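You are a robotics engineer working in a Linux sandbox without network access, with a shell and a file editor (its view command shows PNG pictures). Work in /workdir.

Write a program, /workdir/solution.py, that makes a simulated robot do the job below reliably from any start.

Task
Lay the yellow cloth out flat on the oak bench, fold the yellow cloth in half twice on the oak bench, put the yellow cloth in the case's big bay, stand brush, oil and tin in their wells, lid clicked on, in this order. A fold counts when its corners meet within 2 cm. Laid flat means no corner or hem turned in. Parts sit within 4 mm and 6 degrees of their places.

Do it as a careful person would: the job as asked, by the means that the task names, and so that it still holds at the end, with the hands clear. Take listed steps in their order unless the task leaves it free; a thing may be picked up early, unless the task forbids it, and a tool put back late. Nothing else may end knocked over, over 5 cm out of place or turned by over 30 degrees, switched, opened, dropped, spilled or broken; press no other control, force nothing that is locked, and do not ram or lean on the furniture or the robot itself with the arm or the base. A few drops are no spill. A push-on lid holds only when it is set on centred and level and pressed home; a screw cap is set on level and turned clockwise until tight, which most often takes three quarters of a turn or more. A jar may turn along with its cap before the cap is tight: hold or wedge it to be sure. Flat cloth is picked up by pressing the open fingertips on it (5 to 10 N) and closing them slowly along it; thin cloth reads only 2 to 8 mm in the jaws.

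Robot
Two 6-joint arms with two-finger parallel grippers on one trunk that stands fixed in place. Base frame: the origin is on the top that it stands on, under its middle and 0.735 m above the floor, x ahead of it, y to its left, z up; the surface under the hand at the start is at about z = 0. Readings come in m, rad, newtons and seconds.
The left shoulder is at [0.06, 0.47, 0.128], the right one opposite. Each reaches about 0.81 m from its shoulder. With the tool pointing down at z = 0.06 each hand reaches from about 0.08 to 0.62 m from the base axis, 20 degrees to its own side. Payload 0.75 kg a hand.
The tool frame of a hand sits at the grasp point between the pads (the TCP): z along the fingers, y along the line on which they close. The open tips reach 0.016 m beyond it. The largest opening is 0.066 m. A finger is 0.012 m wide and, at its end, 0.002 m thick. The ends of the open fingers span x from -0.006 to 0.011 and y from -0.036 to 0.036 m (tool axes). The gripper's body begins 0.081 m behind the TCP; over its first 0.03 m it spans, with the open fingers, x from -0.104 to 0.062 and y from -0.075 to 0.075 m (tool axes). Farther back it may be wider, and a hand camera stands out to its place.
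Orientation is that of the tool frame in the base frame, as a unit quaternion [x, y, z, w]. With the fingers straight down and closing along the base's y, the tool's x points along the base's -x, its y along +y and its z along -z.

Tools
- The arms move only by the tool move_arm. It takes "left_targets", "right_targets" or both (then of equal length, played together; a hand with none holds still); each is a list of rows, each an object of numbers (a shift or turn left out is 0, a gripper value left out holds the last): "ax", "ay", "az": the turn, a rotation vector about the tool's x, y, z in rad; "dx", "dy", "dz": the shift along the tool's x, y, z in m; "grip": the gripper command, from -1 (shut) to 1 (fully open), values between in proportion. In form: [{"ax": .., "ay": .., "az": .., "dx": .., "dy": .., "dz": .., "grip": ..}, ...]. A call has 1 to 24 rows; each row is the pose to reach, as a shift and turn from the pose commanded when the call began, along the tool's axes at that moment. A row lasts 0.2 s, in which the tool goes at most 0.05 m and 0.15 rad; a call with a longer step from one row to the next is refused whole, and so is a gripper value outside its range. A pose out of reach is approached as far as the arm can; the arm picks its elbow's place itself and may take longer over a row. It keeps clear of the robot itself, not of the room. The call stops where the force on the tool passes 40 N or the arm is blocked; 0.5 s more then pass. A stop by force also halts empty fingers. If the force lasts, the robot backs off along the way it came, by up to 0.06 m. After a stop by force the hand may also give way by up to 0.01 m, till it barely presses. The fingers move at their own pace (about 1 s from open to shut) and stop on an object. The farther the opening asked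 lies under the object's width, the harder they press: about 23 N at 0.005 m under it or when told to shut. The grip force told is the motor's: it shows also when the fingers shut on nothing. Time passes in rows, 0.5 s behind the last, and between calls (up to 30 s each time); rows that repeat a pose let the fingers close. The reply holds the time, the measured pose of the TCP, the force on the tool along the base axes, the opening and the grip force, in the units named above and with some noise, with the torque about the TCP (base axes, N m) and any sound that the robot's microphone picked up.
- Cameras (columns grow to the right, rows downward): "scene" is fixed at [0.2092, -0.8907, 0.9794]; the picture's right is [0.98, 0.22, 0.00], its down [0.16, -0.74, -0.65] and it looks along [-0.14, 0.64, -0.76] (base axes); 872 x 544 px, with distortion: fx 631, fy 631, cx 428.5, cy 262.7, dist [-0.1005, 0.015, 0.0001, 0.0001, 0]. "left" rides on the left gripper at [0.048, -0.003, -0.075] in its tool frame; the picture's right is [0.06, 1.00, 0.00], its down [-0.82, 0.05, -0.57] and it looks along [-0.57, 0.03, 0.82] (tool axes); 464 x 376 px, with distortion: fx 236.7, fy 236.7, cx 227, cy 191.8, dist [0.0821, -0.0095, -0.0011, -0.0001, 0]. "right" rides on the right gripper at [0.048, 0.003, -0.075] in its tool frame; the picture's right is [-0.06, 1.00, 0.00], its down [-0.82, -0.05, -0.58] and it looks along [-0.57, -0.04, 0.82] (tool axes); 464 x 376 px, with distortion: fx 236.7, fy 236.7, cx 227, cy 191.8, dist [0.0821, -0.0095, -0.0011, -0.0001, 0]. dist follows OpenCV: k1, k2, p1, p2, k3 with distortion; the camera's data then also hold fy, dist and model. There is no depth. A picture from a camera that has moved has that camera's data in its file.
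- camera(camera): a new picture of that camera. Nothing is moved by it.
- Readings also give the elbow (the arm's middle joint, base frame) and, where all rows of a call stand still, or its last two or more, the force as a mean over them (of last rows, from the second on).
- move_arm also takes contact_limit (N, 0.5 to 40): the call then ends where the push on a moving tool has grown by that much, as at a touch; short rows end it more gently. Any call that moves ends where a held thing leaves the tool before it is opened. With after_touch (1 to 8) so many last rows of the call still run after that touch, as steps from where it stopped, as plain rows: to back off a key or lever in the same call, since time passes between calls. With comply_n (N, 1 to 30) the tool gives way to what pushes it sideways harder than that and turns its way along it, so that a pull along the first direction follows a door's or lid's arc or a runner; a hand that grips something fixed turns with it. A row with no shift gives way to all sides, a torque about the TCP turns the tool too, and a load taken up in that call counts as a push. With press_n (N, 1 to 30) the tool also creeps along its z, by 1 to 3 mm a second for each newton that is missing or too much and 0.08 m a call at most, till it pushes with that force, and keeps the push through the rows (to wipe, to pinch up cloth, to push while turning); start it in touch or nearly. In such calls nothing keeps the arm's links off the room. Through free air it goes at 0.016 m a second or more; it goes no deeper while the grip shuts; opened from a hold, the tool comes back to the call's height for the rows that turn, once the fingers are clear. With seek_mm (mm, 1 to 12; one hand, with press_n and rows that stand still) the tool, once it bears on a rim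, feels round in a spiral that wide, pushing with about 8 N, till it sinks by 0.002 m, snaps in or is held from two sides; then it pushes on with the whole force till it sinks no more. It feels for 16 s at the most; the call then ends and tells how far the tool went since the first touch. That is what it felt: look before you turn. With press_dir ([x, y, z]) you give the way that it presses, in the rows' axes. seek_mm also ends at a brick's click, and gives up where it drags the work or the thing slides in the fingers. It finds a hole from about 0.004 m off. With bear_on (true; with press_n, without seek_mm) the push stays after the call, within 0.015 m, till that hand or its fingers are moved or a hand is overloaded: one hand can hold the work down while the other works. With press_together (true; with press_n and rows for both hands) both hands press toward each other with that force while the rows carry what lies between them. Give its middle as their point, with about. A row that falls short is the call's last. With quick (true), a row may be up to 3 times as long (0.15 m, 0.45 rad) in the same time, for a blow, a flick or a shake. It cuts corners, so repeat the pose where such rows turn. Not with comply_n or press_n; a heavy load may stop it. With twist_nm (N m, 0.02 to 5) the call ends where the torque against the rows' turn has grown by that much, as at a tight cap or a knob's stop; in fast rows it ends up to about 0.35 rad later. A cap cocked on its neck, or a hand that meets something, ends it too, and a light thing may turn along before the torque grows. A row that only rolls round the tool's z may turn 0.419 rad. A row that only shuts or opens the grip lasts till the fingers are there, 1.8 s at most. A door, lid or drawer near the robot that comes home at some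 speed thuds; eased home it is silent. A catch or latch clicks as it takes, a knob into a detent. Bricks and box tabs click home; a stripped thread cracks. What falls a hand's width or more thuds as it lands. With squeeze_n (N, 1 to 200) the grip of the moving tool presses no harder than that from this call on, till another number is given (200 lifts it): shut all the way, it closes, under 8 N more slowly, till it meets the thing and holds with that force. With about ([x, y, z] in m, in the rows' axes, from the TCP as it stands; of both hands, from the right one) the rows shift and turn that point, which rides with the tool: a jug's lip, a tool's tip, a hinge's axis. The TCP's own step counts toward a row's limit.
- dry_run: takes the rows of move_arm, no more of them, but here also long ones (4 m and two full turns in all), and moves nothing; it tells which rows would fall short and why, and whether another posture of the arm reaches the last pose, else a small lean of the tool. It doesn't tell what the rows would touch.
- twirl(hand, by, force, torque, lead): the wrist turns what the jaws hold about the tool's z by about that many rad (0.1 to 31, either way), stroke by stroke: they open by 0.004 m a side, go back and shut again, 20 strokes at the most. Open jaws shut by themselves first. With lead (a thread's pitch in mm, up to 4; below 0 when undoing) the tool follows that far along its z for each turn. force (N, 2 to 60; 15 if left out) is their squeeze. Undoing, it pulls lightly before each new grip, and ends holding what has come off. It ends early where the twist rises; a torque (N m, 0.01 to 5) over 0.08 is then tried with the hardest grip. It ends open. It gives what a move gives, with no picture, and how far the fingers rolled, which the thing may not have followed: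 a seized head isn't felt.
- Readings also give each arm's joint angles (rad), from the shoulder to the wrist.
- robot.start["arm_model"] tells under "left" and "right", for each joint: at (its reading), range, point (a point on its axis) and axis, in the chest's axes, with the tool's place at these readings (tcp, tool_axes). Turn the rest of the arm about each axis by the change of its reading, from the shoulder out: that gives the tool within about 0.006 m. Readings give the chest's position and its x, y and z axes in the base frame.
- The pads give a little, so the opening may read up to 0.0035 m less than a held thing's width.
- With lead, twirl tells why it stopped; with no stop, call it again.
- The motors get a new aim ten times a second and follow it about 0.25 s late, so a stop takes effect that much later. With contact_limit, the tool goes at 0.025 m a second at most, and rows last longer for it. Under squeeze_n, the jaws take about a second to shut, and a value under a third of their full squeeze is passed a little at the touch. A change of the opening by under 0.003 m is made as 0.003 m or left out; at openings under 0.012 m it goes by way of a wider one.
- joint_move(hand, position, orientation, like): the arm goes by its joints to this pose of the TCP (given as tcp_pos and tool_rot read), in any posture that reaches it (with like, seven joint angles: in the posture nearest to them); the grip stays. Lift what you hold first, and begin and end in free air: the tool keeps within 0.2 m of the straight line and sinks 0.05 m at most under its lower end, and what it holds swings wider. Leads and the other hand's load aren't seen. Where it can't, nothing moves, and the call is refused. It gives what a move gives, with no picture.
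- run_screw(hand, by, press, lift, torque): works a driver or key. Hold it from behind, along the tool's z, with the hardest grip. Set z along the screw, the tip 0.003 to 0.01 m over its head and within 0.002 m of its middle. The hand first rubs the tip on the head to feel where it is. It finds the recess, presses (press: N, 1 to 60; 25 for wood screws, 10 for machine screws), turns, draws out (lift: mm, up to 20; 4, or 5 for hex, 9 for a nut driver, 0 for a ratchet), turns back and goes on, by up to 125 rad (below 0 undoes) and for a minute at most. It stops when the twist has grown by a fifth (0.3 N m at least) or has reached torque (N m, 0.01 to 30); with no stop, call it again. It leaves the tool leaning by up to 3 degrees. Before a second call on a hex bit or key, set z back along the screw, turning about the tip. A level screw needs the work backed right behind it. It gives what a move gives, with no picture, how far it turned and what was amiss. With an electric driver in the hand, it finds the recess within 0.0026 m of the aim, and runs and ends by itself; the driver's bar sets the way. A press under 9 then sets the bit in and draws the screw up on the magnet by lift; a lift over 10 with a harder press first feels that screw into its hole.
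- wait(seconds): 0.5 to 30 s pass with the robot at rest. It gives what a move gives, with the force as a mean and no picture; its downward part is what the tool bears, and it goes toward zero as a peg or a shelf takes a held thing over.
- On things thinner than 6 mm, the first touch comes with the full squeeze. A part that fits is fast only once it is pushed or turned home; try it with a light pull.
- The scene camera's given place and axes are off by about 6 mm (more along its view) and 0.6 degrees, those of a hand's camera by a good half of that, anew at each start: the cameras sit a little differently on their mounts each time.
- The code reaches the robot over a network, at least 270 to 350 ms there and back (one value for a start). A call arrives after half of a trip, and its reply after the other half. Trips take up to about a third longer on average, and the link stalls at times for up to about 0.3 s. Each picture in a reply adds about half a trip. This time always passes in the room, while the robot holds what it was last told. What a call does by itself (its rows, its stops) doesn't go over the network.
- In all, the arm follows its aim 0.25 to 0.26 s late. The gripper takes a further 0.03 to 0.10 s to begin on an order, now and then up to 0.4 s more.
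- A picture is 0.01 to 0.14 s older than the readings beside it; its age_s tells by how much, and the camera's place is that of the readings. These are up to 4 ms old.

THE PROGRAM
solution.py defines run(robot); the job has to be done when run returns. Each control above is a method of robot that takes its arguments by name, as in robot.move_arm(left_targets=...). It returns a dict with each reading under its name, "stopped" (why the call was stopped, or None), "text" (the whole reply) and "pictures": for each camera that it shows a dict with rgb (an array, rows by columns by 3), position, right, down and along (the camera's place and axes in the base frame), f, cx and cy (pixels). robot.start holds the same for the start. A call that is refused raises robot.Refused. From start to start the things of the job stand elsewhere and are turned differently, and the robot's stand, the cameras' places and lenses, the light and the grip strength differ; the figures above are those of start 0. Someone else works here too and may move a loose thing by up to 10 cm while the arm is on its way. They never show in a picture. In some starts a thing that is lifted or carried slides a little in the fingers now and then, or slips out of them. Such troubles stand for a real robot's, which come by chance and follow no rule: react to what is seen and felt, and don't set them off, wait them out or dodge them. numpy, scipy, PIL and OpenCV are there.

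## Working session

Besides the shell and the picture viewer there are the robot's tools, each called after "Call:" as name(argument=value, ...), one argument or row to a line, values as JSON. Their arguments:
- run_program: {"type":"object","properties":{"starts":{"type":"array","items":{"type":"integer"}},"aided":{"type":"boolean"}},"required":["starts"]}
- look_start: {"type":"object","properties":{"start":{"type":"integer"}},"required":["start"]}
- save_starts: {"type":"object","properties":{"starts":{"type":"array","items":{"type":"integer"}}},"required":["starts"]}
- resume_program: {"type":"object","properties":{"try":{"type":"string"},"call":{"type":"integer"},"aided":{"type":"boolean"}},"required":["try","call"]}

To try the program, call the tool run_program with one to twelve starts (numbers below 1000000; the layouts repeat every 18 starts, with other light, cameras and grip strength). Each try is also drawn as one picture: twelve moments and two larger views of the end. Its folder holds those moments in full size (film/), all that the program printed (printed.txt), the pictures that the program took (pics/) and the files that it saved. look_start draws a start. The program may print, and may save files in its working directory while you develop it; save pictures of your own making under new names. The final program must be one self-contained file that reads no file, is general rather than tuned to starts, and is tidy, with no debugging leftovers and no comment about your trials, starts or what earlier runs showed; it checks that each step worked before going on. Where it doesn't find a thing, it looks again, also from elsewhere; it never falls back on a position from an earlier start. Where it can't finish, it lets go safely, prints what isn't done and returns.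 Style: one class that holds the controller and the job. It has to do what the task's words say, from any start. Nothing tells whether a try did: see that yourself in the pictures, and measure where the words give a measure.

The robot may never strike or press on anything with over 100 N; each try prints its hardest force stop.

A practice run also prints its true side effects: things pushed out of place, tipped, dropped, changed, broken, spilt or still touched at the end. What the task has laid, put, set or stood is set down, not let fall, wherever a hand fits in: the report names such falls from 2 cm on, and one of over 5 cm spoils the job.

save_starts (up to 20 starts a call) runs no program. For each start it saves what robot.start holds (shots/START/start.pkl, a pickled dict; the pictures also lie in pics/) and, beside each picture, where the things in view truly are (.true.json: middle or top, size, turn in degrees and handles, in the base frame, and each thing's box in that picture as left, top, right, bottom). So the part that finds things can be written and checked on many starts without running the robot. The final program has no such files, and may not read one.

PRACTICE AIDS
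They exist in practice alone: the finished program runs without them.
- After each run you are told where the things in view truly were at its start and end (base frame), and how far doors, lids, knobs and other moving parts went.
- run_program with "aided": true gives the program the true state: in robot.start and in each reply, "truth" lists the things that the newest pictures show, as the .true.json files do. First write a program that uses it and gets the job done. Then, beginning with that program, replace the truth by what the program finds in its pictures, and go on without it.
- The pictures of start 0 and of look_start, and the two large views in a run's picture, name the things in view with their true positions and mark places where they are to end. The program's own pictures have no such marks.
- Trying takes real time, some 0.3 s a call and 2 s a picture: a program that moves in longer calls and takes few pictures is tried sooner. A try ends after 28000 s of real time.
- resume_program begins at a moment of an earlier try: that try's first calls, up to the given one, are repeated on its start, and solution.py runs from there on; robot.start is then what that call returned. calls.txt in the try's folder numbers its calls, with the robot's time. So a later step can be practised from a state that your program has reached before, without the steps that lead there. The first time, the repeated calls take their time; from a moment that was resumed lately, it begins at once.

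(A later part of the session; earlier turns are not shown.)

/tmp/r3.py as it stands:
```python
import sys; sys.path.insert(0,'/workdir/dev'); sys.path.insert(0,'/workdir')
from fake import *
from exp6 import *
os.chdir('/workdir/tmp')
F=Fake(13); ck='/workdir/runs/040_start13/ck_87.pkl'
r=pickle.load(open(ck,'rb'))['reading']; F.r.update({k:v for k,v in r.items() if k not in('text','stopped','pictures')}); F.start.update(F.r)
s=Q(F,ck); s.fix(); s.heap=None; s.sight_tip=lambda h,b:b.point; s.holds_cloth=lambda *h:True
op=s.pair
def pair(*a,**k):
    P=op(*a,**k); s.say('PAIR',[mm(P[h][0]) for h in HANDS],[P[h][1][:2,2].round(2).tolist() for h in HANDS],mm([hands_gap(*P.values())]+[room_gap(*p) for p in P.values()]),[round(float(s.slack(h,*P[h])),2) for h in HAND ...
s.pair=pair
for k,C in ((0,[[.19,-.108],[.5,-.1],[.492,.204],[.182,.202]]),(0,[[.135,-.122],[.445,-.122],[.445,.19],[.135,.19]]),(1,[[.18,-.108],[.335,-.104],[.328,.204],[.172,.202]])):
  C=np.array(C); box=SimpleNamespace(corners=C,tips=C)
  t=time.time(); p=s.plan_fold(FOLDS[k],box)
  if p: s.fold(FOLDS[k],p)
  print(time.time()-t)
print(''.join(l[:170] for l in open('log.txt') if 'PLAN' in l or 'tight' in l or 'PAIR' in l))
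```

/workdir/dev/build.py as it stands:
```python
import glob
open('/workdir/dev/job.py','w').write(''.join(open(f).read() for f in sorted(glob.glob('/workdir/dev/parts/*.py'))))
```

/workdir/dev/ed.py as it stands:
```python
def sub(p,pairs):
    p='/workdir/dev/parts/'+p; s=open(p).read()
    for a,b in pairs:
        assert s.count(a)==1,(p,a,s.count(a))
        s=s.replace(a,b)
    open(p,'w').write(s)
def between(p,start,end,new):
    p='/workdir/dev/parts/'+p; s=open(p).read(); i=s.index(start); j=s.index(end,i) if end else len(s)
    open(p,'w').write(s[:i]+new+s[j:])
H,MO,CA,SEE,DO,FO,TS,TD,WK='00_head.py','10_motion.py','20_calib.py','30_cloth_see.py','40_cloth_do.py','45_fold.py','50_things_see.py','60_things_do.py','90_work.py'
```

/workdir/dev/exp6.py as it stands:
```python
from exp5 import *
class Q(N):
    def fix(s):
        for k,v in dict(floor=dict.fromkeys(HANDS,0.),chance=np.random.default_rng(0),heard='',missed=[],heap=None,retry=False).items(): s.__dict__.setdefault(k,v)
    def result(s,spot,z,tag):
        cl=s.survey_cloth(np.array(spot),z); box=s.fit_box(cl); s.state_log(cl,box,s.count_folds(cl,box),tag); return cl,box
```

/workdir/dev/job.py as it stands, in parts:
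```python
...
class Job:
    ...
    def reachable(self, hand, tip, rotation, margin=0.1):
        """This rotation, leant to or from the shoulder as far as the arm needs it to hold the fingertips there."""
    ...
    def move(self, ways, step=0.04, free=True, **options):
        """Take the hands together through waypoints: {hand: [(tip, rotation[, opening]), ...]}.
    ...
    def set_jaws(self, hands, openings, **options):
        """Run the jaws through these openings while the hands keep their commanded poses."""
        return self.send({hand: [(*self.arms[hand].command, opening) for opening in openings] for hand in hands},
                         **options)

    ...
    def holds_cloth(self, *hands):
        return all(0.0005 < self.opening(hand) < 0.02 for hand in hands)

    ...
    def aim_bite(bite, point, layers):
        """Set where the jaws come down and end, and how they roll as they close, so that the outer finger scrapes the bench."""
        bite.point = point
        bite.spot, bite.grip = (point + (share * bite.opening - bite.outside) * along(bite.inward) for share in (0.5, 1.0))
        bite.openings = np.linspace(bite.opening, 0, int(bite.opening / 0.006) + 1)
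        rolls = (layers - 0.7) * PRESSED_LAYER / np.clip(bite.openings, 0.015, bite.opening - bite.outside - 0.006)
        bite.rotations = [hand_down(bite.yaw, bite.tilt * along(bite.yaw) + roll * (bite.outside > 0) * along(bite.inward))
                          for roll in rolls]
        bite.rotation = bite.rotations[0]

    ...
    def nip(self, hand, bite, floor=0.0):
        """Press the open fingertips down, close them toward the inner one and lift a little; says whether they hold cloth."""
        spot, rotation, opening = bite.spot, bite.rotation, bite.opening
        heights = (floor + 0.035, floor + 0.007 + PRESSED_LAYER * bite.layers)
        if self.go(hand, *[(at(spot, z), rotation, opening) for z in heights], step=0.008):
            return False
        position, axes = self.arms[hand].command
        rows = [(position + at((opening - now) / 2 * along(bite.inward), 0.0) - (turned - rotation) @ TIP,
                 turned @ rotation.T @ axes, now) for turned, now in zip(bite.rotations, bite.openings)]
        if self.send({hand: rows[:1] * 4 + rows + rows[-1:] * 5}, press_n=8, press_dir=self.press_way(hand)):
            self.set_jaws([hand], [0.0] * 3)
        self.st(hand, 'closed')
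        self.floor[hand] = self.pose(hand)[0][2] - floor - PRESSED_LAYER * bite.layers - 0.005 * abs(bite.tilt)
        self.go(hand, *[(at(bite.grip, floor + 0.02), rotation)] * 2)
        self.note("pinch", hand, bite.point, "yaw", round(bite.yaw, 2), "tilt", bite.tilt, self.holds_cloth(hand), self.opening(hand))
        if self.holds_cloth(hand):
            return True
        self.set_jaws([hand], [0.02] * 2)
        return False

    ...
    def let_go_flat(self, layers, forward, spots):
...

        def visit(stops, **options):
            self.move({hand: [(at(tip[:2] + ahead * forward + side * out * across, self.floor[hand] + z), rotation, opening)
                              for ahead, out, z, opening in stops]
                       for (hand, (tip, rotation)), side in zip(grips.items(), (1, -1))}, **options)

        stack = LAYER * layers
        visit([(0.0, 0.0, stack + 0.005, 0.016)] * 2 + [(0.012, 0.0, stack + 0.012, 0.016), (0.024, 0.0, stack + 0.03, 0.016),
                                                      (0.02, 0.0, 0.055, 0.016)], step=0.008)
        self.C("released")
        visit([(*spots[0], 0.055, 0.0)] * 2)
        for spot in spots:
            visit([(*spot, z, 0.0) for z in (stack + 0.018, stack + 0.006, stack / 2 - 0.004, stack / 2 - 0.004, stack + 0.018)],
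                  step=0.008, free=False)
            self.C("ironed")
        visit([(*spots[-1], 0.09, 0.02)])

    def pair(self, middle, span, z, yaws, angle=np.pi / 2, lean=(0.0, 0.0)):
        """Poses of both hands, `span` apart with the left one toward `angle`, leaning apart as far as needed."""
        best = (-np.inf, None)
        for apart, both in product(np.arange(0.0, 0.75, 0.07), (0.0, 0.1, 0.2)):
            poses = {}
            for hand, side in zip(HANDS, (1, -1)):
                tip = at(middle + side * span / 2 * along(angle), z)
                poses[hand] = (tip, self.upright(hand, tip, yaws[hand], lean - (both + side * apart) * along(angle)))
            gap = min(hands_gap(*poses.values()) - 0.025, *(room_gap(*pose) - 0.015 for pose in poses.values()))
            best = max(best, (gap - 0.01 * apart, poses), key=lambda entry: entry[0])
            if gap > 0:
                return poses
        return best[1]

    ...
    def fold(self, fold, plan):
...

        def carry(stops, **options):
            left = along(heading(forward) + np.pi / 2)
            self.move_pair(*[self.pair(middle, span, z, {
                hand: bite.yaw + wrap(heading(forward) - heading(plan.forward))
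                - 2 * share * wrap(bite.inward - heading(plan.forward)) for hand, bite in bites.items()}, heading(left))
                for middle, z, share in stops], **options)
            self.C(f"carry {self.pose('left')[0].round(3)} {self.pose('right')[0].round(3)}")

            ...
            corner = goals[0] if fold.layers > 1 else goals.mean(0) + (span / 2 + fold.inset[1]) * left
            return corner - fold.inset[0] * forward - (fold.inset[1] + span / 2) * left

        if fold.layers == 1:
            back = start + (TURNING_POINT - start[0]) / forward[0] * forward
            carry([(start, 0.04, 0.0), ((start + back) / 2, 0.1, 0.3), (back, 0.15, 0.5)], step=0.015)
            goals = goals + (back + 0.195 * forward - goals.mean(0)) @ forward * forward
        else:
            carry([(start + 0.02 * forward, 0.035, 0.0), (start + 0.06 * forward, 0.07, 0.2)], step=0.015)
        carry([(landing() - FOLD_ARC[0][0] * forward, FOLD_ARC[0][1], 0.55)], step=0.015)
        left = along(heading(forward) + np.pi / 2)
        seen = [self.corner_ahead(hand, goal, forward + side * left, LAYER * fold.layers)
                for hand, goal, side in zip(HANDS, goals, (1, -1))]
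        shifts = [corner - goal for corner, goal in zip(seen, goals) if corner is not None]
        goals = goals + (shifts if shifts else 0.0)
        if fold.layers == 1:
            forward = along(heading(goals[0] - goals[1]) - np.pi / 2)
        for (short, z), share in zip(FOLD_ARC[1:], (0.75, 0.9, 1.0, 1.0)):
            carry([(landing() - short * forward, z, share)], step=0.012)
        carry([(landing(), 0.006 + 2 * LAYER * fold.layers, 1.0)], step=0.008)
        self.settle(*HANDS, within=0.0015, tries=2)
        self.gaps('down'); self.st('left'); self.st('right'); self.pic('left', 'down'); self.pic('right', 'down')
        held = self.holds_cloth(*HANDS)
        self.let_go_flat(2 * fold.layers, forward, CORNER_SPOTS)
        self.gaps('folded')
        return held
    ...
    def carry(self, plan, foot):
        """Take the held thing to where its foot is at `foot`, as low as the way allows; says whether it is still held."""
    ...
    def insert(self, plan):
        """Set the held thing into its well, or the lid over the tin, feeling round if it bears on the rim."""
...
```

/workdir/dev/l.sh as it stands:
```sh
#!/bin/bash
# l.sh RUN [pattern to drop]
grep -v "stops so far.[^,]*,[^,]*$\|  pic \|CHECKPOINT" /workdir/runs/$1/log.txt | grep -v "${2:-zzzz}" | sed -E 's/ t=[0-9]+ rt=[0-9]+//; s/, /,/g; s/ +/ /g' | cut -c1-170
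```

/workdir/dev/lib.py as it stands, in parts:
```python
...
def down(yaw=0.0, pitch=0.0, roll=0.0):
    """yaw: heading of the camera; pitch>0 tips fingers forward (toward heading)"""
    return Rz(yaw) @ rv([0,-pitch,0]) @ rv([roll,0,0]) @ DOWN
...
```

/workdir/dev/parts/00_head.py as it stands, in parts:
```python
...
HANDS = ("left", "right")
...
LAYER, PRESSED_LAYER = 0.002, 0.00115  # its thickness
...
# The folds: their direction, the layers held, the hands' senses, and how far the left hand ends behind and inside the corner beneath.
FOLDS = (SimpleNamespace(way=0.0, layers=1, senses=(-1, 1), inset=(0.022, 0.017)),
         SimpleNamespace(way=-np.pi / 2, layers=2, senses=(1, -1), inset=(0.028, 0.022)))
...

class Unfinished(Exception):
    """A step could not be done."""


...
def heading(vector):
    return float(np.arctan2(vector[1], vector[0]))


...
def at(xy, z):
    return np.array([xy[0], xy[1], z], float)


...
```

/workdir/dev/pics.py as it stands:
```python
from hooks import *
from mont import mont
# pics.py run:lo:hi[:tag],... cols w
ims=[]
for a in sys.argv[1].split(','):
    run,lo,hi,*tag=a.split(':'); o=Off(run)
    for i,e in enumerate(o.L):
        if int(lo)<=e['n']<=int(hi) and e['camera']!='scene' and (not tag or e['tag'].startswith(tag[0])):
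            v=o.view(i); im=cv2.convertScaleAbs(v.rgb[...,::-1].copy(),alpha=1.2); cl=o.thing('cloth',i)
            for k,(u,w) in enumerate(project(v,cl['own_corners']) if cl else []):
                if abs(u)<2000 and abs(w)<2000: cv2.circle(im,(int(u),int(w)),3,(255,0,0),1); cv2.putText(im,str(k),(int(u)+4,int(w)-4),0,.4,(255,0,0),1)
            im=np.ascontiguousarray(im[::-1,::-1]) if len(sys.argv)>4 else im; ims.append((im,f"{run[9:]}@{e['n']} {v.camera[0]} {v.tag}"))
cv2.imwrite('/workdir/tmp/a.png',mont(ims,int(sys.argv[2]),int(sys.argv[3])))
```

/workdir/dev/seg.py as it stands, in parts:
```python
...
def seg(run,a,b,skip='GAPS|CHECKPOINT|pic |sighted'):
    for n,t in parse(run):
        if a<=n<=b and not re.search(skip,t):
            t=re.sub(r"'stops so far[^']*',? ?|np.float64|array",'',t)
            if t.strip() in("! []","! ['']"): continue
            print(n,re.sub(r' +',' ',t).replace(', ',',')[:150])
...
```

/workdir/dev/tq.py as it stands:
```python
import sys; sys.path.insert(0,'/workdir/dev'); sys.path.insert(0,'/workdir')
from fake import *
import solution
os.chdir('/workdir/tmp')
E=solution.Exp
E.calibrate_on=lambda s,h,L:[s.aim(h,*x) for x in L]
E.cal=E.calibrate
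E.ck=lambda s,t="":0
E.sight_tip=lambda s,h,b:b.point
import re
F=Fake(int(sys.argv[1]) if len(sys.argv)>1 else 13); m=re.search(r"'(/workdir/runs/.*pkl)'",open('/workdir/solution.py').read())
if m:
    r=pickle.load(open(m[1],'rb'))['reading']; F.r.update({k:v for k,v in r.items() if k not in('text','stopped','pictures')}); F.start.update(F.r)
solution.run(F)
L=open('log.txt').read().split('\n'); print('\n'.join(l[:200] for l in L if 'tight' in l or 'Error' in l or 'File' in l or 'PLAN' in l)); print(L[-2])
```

View /workdir/tmp/a.png

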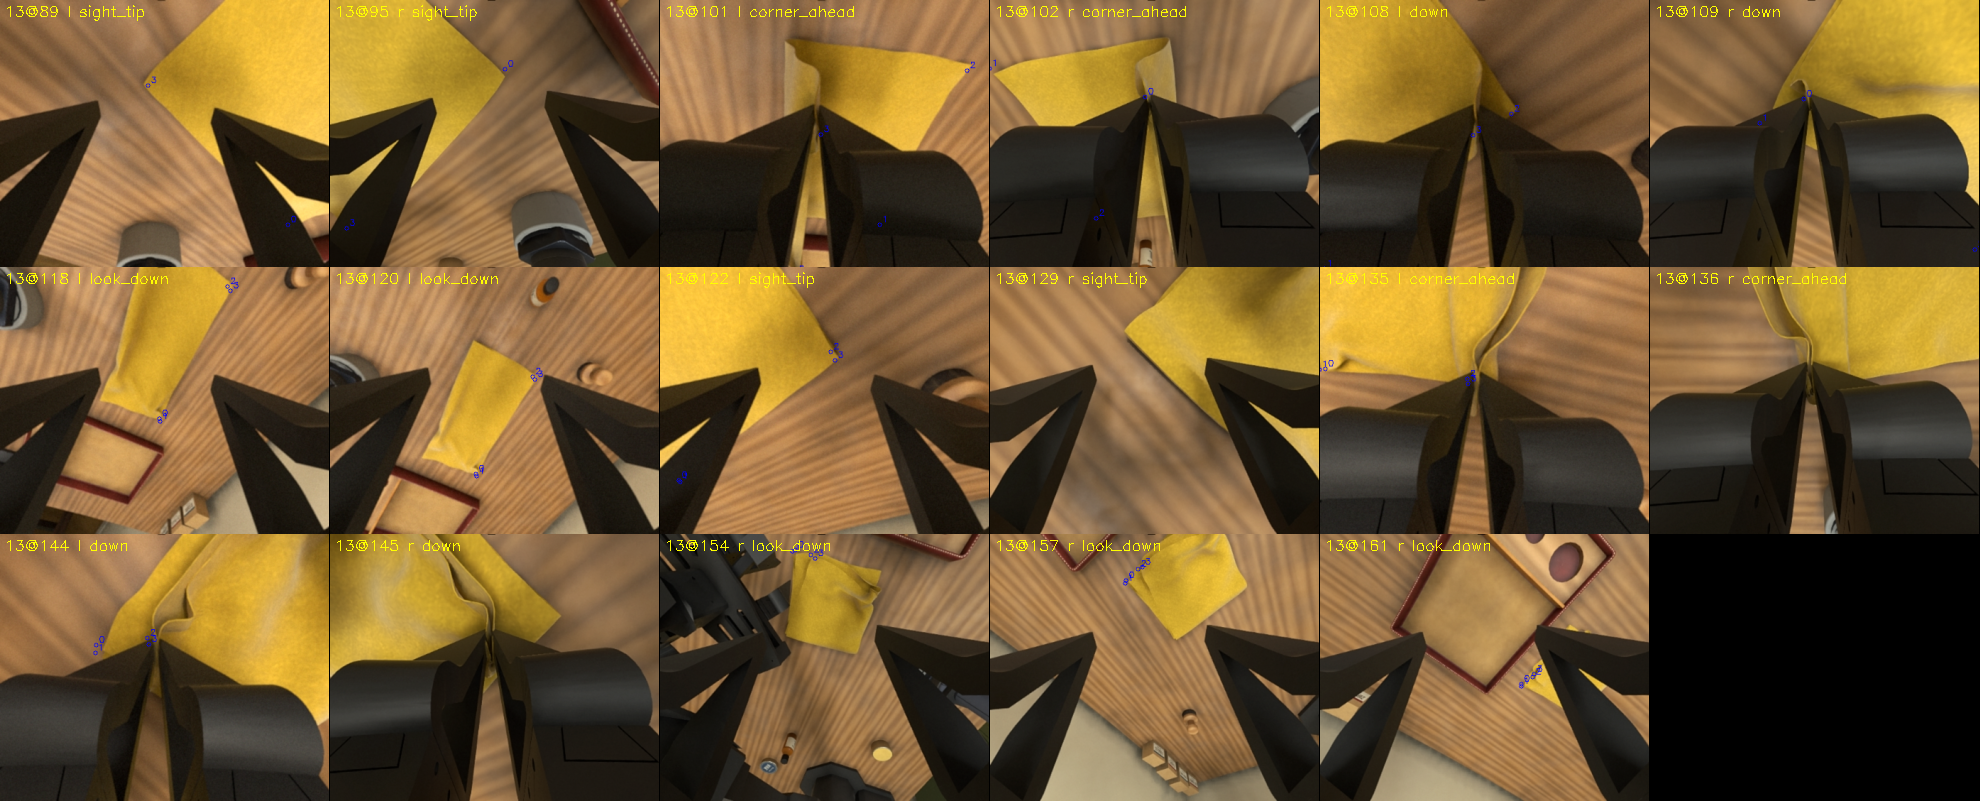

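```bash
cd /workdir/dev
cat > /tmp/e.py <<'E'
import sys; sys.path.insert(0,'/workdir/dev')
from ed import *
between(H,'FOLDS = (','class Unfinished','''FOLDS = (SimpleNamespace(way=0.0, layers=1, senses=(-1, 1), inset=(0.031, 0.017)),
         SimpleNamespace(way=-np.pi / 2, layers=2, senses=(1, -1), inset=(0.04, 0.022)))
# How far the carried corners are from their goal, and how high, as they come down.
FOLD_ARC = ((0.139, 0.12), (0.094, 0.11), (0.062, 0.09), (0.037, 0.06), (0.015, 0.03))
TURNING_POINT = 0.128  # x to which the flat cloth is drawn before its first fold
NIP = 0.0004  # jaws told to stop this far apart hold the cloth lightly and do not crease it


''')
sub(FO,[('''        def carry(stops, **options):''','''        def carry(stops, lean=0.0, **options):'''),
('''for hand, bite in bites.items()}, heading(left))
''','''for hand, bite in bites.items()},
                heading(left), lean * forward)
'''),
('''FOLD_ARC[0][1], 0.55)], step=0.015)''','''FOLD_ARC[0][1], 0.5)], lean=0.2, step=0.015)'''),
('''(start + 0.06 * forward, 0.07, 0.2)]''','''(start + 0.06 * forward, 0.075, 0.2)]'''),
('''(0.75, 0.9, 1.0, 1.0)''','''(0.65, 0.85, 1.0, 1.0)'''),
])
sub(DO,[('''all(0.0005 < self.opening(hand) < 0.02''','''all(NIP + 0.0005 < self.opening(hand) < 0.02'''),
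('np.linspace(bite.opening, 0, int','np.linspace(bite.opening, NIP, int'),
('self.set_jaws([hand], [0.0] * 3)','self.set_jaws([hand], [NIP] * 3)'),
])
between(DO,'''        def visit(stops, **options):''','''    def pair(self''','''        def visit(stops, **options):
            ways = {hand: [] for hand in HANDS}
            for (hand, side), (ahead, out, z, opening) in product(zip(HANDS, (1, -1)), stops):
                tip = at(grips[hand][0][:2] + ahead * forward + side * out * across, self.floor[hand] + z)
                ways[hand].append((tip, self.reachable(hand, tip, grips[hand][1]), opening))
            self.move(ways, **options)

        stack = LAYER * layers
        visit([(0.0, 0.0, stack + 0.006, 0.028)] * 3, step=0.008)
        self.C("opened"); self.pic('left', 'opened')
        visit([(0.004, 0.002, stack + 0.022, 0.028), (0.024, 0.014, stack + 0.026, 0.028), (0.02, 0.01, 0.055, 0.028)], step=0.008)
        self.C("released"); self.pic('left', 'released')
        visit([(*spots[0], 0.055, 0.0)] * 2)
        for spot in spots:
            visit([(*spot, z, 0.0) for z in (stack + 0.018, stack + 0.006, stack / 2 - 0.001, stack / 2 - 0.001)], step=0.008, free=False)
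            self.st('left'); self.st('right')
            visit([(*spot, stack + 0.018, 0.0)], step=0.008, free=False)
            self.C("ironed")
        visit([(*spots[-1], 0.07, 0.02)])
        self.pic('left', 'ironed')

''')
E
python3 /tmp/e.py; python3 build.py; sed -i 's/heard=.., *missed=\[\]/&,packed=[]/' exp6.py; grep -c packed exp6.py; python3 /tmp/r3.py | sed 's/np.float64//g' | tail -10; python3 tq.py 13
```

```text
1
[153 t=297 rt=1] PLAN [(-0.76, 0.0, -2.33), (3.95, -0.6, -0.76)]
[163 t=323 rt=1] PAIR [[306, 155, 35], [197, 153, 35]] [[-0.33, -0.01], [0.0, 0.29]] [27, 171, 66] [0.75, 0.19]
[163 t=323 rt=1] PAIR [[307, 115, 75], [198, 113, 75]] [[-0.21, -0.01], [0.23, 0.1]] [35, 168, 30] [0.77, 0.17]
[164 t=325 rt=1] PAIR [[309, 74, 120], [200, 72, 120]] [[-0.2, -0.2], [0.26, -0.01]] [31, 159, 28] [0.75, 0.21]
[167 t=327 rt=1] PAIR [[310, 29, 110], [201, 27, 110]] [[-0.4, -0.01], [0.01, 0.0]] [26, 141, 41] [0.24, 0.53]
[168 t=329 rt=1] PAIR [[311, -3, 90], [202, -5, 90]] [[-0.21, -0.01], [0.21, 0.01]] [36, 170, 26] [0.22, 0.75]
[169 t=330 rt=1] PAIR [[311, -28, 60], [202, -30, 60]] [[-0.23, -0.09], [0.28, 0.01]] [38, 179, 28] [0.24, 0.8]
[170 t=332 rt=1] PAIR [[312, -50, 30], [203, -52, 30]] [[-0.21, -0.14], [0.28, 0.01]] [37, 180, 25] [0.21, 0.82]
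[171 t=334 rt=1] PAIR [[312, -65, 14], [203, -67, 14]] [[-0.19, -0.18], [0.28, 0.01]] [36, 182, 26] [0.21, 0.76]

[87 t=189 rt=1] PLAN [(-2.34, 0.0, -0.77), (2.37, 0.0, 0.8)]
[134 t=257 rt=4] END
```

Call:
resume_program(
  try="040_start13",
  call=87,
  aided=true,
)

```text
start 13: the program ran to its end; ended at 377 s after 95 calls; force stops 0; side effects: none; picture: runs/071_start13/film.png
truly, at the start (base frame, m): yellow cloth middle [0.238, 0.033, 0.016], its own corners [[0.206, 0.069, 0.001], [0.161, -0.026, 0.001], [0.299, -0.038, 0.001], [0.265, 0.174, 0.002]], 30% lying open; oak bench top [0.225, 0.035, 0.0], turned -90.0 degrees; small wax tin middle [-0.005, 0.255, 0.013], turned 74.0 degrees; small oil bottle middle [0.24, 0.317, 0.04], turned -78.0 degrees; round polish brush middle [0.412, 0.261, 0.032], turned -137.0 degrees; small wax tin lid middle [0.277, 0.457, 0.006], turned 69.0 degrees; small carton of corners middle [0.59, -0.481, 0.025], turned -86.0 degrees; small carton of zip pulls middle [0.59, -0.403, 0.029], turned -90.0 degrees; small carton of sliders middle [0.59, -0.325, 0.033], turned -93.0 degrees; care case middle [0.24, -0.29, 0.016], turned -90.0 degrees; small carton of toggles middle [0.59, 0.331, 0.025], turned -85.0 degrees; small carton of clasps middle [0.59, 0.409, 0.029], turned -93.0 degrees
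truly, at the end (base frame, m): yellow cloth middle [0.282, -0.288, 0.009], its own corners [[0.353, -0.357, 0.006], [0.358, -0.345, 0.006], [0.367, -0.333, 0.017], [0.362, -0.34, 0.021]], 26% lying open; oak bench top [0.225, 0.035, 0.0], turned -90.0 degrees; case's big bay top [0.287, -0.29, 0.005], turned -90.0 degrees; small wax tin middle [-0.005, 0.255, 0.013], turned 74.0 degrees; small oil bottle middle [0.24, 0.317, 0.04], turned -78.0 degrees; round polish brush middle [0.412, 0.261, 0.032], turned -137.0 degrees; small wax tin lid middle [0.277, 0.457, 0.006], turned 69.0 degrees; care case middle [0.24, -0.29, 0.016], turned -90.0 degrees; small carton of strap ends middle [0.59, 0.487, 0.033], turned -91.0 degrees; small carton of clasps middle [0.59, 0.409, 0.029], turned -93.0 degrees; small carton of key rings middle [0.59, 0.565, 0.025], turned -86.0 degrees; small carton of toggles middle [0.59, 0.331, 0.025], turned -85.0 degrees; small carton of sliders middle [0.59, -0.325, 0.033], turned -93.0 degrees; small carton of zip pulls middle [0.59, -0.403, 0.029], turned -90.0 degrees
```

```bash
cd /workdir/dev; ./l.sh 071_start13 | sed 's/np.float64//g'; python3 pics.py 071_start13:87:220 6 330
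```

```text
[87] CLOTH start [[193,-110,1],[503,-99,9],[493,204,5],[182,202,5]] 0.98 0.009
[87] PLAN [(-2.34,0.0,-0.77),(2.37,0.0,0.8)]
[89] sighted left [-1. -1.]
[91] closed left [0.1992 0.1853 0.0036] off [ 11.1 -11.9 -4.5] F [-5.5,6.7,11.0] open 0.0015 33.2
[92] pinch left [0.1802 0.2048] yaw -2.34 tilt 0.0 True 0.0015
[95] sighted right [-3. 3.]
[97] closed right [ 0.2055 -0.0802 0.0051] off [11.1 13.3 -3. ] F [-4.9,-8.9,11.4] open 0.0017 32.8
[98] pinch right [ 0.1867 -0.1014] yaw 2.37 tilt 0.0 True 0.0017
[98] CLOTH taken [[213,-86,6],[495,-99,9],[488,203,5],[207,178,37]] 0.94 0.037
[99] CLOTH carry [0.125 0.185 0.148] [ 0.13 -0.086 0.144] [[133,-88,140],[331,-96,9],[318,202,5],[128,183,170]] 0.66 0.17
[100] CLOTH carry [0.149 0.185 0.124] [ 0.154 -0.085 0.122] [[157,-87,118],[330,-96,9],[318,202,5],[147,183,145]] 0.58 0.145
[101] corner left [0.3182 0.2063] [ 0.001 -0.001] True 1.62
[102] corner right [ 0.3338 -0.09 ] [0.005 0.011] True 1.72
[103] CLOTH carry [0.196 0.188 0.108] [ 0.207 -0.084 0.109] [[210,-87,105],[330,-96,9],[318,202,5],[197,188,130]] 0.52 0.13
[104] CLOTH carry [0.224 0.19 0.089] [ 0.239 -0.083 0.091] [[242,-86,86],[330,-97,9],[317,202,5],[224,189,111]] 0.5 0.111
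[105] CLOTH carry [0.253 0.191 0.062] [ 0.266 -0.082 0.061] [[269,-84,56],[331,-97,9],[317,202,5],[251,190,84]] 0.5 0.084
[106] CLOTH carry [0.274 0.19 0.031] [ 0.287 -0.081 0.03 ] [[290,-84,26],[333,-98,9],[316,202,5],[272,190,54]] 0.49 0.054
[107] CLOTH carry [0.286 0.193 0.009] [ 0.302 -0.079 0.011] [[305,-82,7],[339,-96,9],[314,203,5],[285,192,33]] 0.49 0.033
[108] CLOTH down [[305,-82,7],[339,-95,9],[314,202,5],[287,192,33]] 0.49 0.033
[108] GAPS down [(0,1,36),(2,3,40)]
[108] left [0.2873 0.1927 0.0088] off [-0.5 0.4 -1.2] F [-5.9,4.1,0.4] open 0.0017 32.9
[108] right [ 0.3025 -0.0787 0.0112] off [0.3 0.7 1.2] F [-5.3,-5.3,2.9] open 0.0013 32.8
[111] CLOTH opened [[299,-66,5],[337,-97,8],[314,200,4],[307,193,28]] 0.5 0.028
[113] CLOTH released [[325,-70,3],[338,-98,9],[314,200,4],[314,202,5]] 0.5 0.015
[116] left [0.2911 0.1966 0.0069] off [-0. -0.4 3.4] F [1.1,-1.2,3.2] open 0.0 25.9
[116] right [ 0.3066 -0.0809 0.0091] off [-0.1 1.5 4.1] F [0.7,2.1,2.9] open 0.0 24.4
[117] CLOTH ironed [[333,-82,7],[339,-99,7],[314,200,4],[314,202,4]] 0.5 0.014
[118] left [0.3025 0.204 0.0066] off [-0.1 -1.5 3.1] F [1.7,-1.3,3.8] open 0.0 25.8
[118] right [ 0.3207 -0.0887 0.0089] off [1.5 1.1 4. ] F [0.7,2.1,3.8] open 0.0 23.7
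[119] CLOTH ironed [[333,-82,7],[339,-99,7],[314,200,3],[315,203,3]] 0.5 0.014
[121] CLOTH folded [[333,-82,7],[339,-99,7],[314,200,3],[315,203,3]] 0.5 0.014
[121] GAPS folded [(0,1,18),(2,3,3)]
[130] CLOTH survey [[333,-82,7],[339,-99,7],[314,200,3],[315,203,3]] 0.5 0.014
[130] GAPS survey [(0,1,18),(2,3,3)]
[130] STATE seen 1 made 1 area 0.0482 open 0.5 ([314,153,310,156],3,[6,3,4,2],[2.0,1.8,1.9,2.1])
[130] PLAN [(-0.7,0.0,-2.27),(4.01,-0.5,-0.7)]
[132] sighted left [ 4. -2.]
[134] closed left [0.2883 0.1771 0.0037] off [-14.3 -16.9 -5.6] F [1.4,2.3,11.3] open 0.002 33.1
[135] pinch left [0.3129 0.2062] yaw -0.7 tilt 0.0 True 0.002
[138] sighted right [ 5. 10.]
[140] closed right [0.1903 0.184 0.0102] off [ 14.7 -13.2 0.9] F [-0.6,19.6,11.3] open 0.0088 32.2
[141] pinch right [0.1634 0.2075] yaw 4.01 tilt -0.5 True 0.0077
[141] CLOTH taken [[333,-82,7],[337,-96,6],[288,169,31],[288,169,22]] 0.46 0.033
[142] CLOTH carry [0.296 0.122 0.073] [0.193 0.111 0.06 ] [[333,-85,7],[337,-100,6],[300,118,86],[298,119,76]] 0.38 0.09
[143] CLOTH carry [0.297 0.078 0.119] [0.195 0.069 0.117] [[333,-88,7],[336,-102,6],[302,76,132],[299,75,122]] 0.32 0.138
[144] corner left [ 0.3347 -0.1007] [ 0.001 -0.002] True 1.65
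[145] corner right [ 0.1801 -0.1042] [-0.001 0.009] True 1.66
[146] CLOTH carry [0.301 0.031 0.111] [0.198 0.023 0.11 ] [[332,-89,7],[336,-103,6],[307,26,123],[303,26,115]] 0.29 0.13
[147] CLOTH carry [ 0.304 -0.002 0.091] [ 0.203 -0.01 0.091] [[333,-89,7],[336,-103,6],[309,-8,104],[306,-7,95]] 0.27 0.109
[148] CLOTH carry [ 0.306 -0.025 0.059] [ 0.204 -0.035 0.062] [[333,-89,7],[336,-103,6],[312,-30,72],[308,-31,63]] 0.26 0.077
[149] CLOTH carry [ 0.309 -0.047 0.031] [ 0.205 -0.056 0.031] [[333,-89,7],[336,-103,6],[314,-51,44],[311,-52,34]] 0.27 0.049
[150] CLOTH carry [ 0.309 -0.063 0.014] [ 0.207 -0.07 0.015] [[327,-106,9],[334,-107,7],[314,-67,28],[311,-68,18]] 0.26 0.038
[152] CLOTH down [[327,-107,8],[334,-107,7],[314,-67,26],[311,-68,17]] 0.26 0.038
[152] GAPS down [(0,1,7),(0,2,45),(0,3,43),(1,2,48),(1,3,46),(2,3,9)]
[152] left [ 0.3092 -0.0629 0.0128] off [-0.3 -0.2 -1.2] F [-6.3,9.6,0.6] open 0.002 32.9
[152] right [ 0.2077 -0.0708 0.0149] off [0.8 0.4 0.9] F [1.2,1.6,-0.8] open 0.0066 24.8
[155] CLOTH opened [[329,-105,9],[334,-107,6],[317,-81,27],[310,-69,29]] 0.26 0.032
[157] CLOTH released [[329,-106,7],[334,-107,5],[327,-89,15],[326,-80,26]] 0.27 0.026
[160] left [ 0.3142 -0.0672 0.01 ] off [ 0.7 -0.6 5.7] F [2.7,-3.6,3.7] open 0.0 26.1
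[160] right [ 0.2042 -0.073 0.0095] off [0.1 2.1 1.1] F [0.0,3.0,3.0] open 0.0 25.6
[161] CLOTH ironed [[329,-106,7],[335,-107,5],[328,-88,15],[328,-81,26]] 0.27 0.026
[162] left [ 0.3227 -0.0782 0.0085] off [ 0.2 -0.3 4.2] F [2.2,-4.3,2.7] open 0.0 25.6
[162] right [ 0.1982 -0.0845 0.0105] off [1.1 3.2 2. ] F [0.2,2.1,3.8] open 0.0 26.2
[163] CLOTH ironed [[327,-109,3],[335,-107,5],[330,-90,9],[330,-85,19]] 0.27 0.023
[165] CLOTH folded [[327,-109,3],[335,-107,5],[330,-90,9],[330,-85,19]] 0.27 0.023
[165] GAPS folded [(0,1,8),(0,2,20),(0,3,28),(1,2,18),(1,3,26),(2,3,11)]
[169] CLOTH survey [[327,-109,3],[335,-107,5],[330,-90,9],[330,-85,19]] 0.27 0.023
[169] GAPS survey [(0,1,8),(0,2,20),(0,3,28),(1,2,18),(1,3,26),(2,3,11)]
[169] STATE seen 2 made 2 area 0.025 open 0.27 ([167,160,160,152],12,[2,16,3,2],[1.9,2.0,2.1,2.0])
[171] sighted right [0. 0.]
[173] closed right [ 0.264 -0.0615 0.0056] off [ 3.6 25.5 -6. ] F [0.0,-2.9,11.5] open 0.0036 9.7
[174] pinch right [ 0.2592 -0.1059] yaw -0.06 tilt 0.0 True 0.0035
[175] CLOTH raised [[321,-69,61],[330,-59,46],[331,-56,52],[336,-51,56]] 0.19 0.083
[175] GAPS raised [(0,1,20),(0,2,18),(0,3,23),(1,2,6),(1,3,14),(2,3,8)]
[176] left behind right 1.0 0.0
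[178] CLOTH in [[347,-347,37],[354,-337,27],[363,-323,33],[358,-324,38]] 0.23 0.062
[178] GAPS in [(0,1,15),(0,2,29),(0,3,25),(1,2,17),(1,3,17),(2,3,7)]
[180] CLOTH bay [[353,-357,6],[358,-345,6],[367,-333,17],[362,-340,21]] 0.26 0.03
[180] GAPS bay [(0,1,13),(0,2,29),(0,3,24),(1,2,18),(1,3,16),(2,3,9)]
[182] case [-1.2 0.4 2.9] 129 138 55.0
[182] CLOTH survey [[353,-357,6],[358,-345,6],[367,-333,17],[362,-340,21]] 0.26 0.03
[182] GAPS survey [(0,1,13),(0,2,29),(0,3,24),(1,2,18),(1,3,16),(2,3,9)]
[182] STATE seen 2 made bay area 0.0245 open 0.26 ([149,154,161,164],7,[4,2,12,5],[2.0,1.9,2.6,2.3])
[182] bay margin [0.0053 0.0143]
[182] END
```

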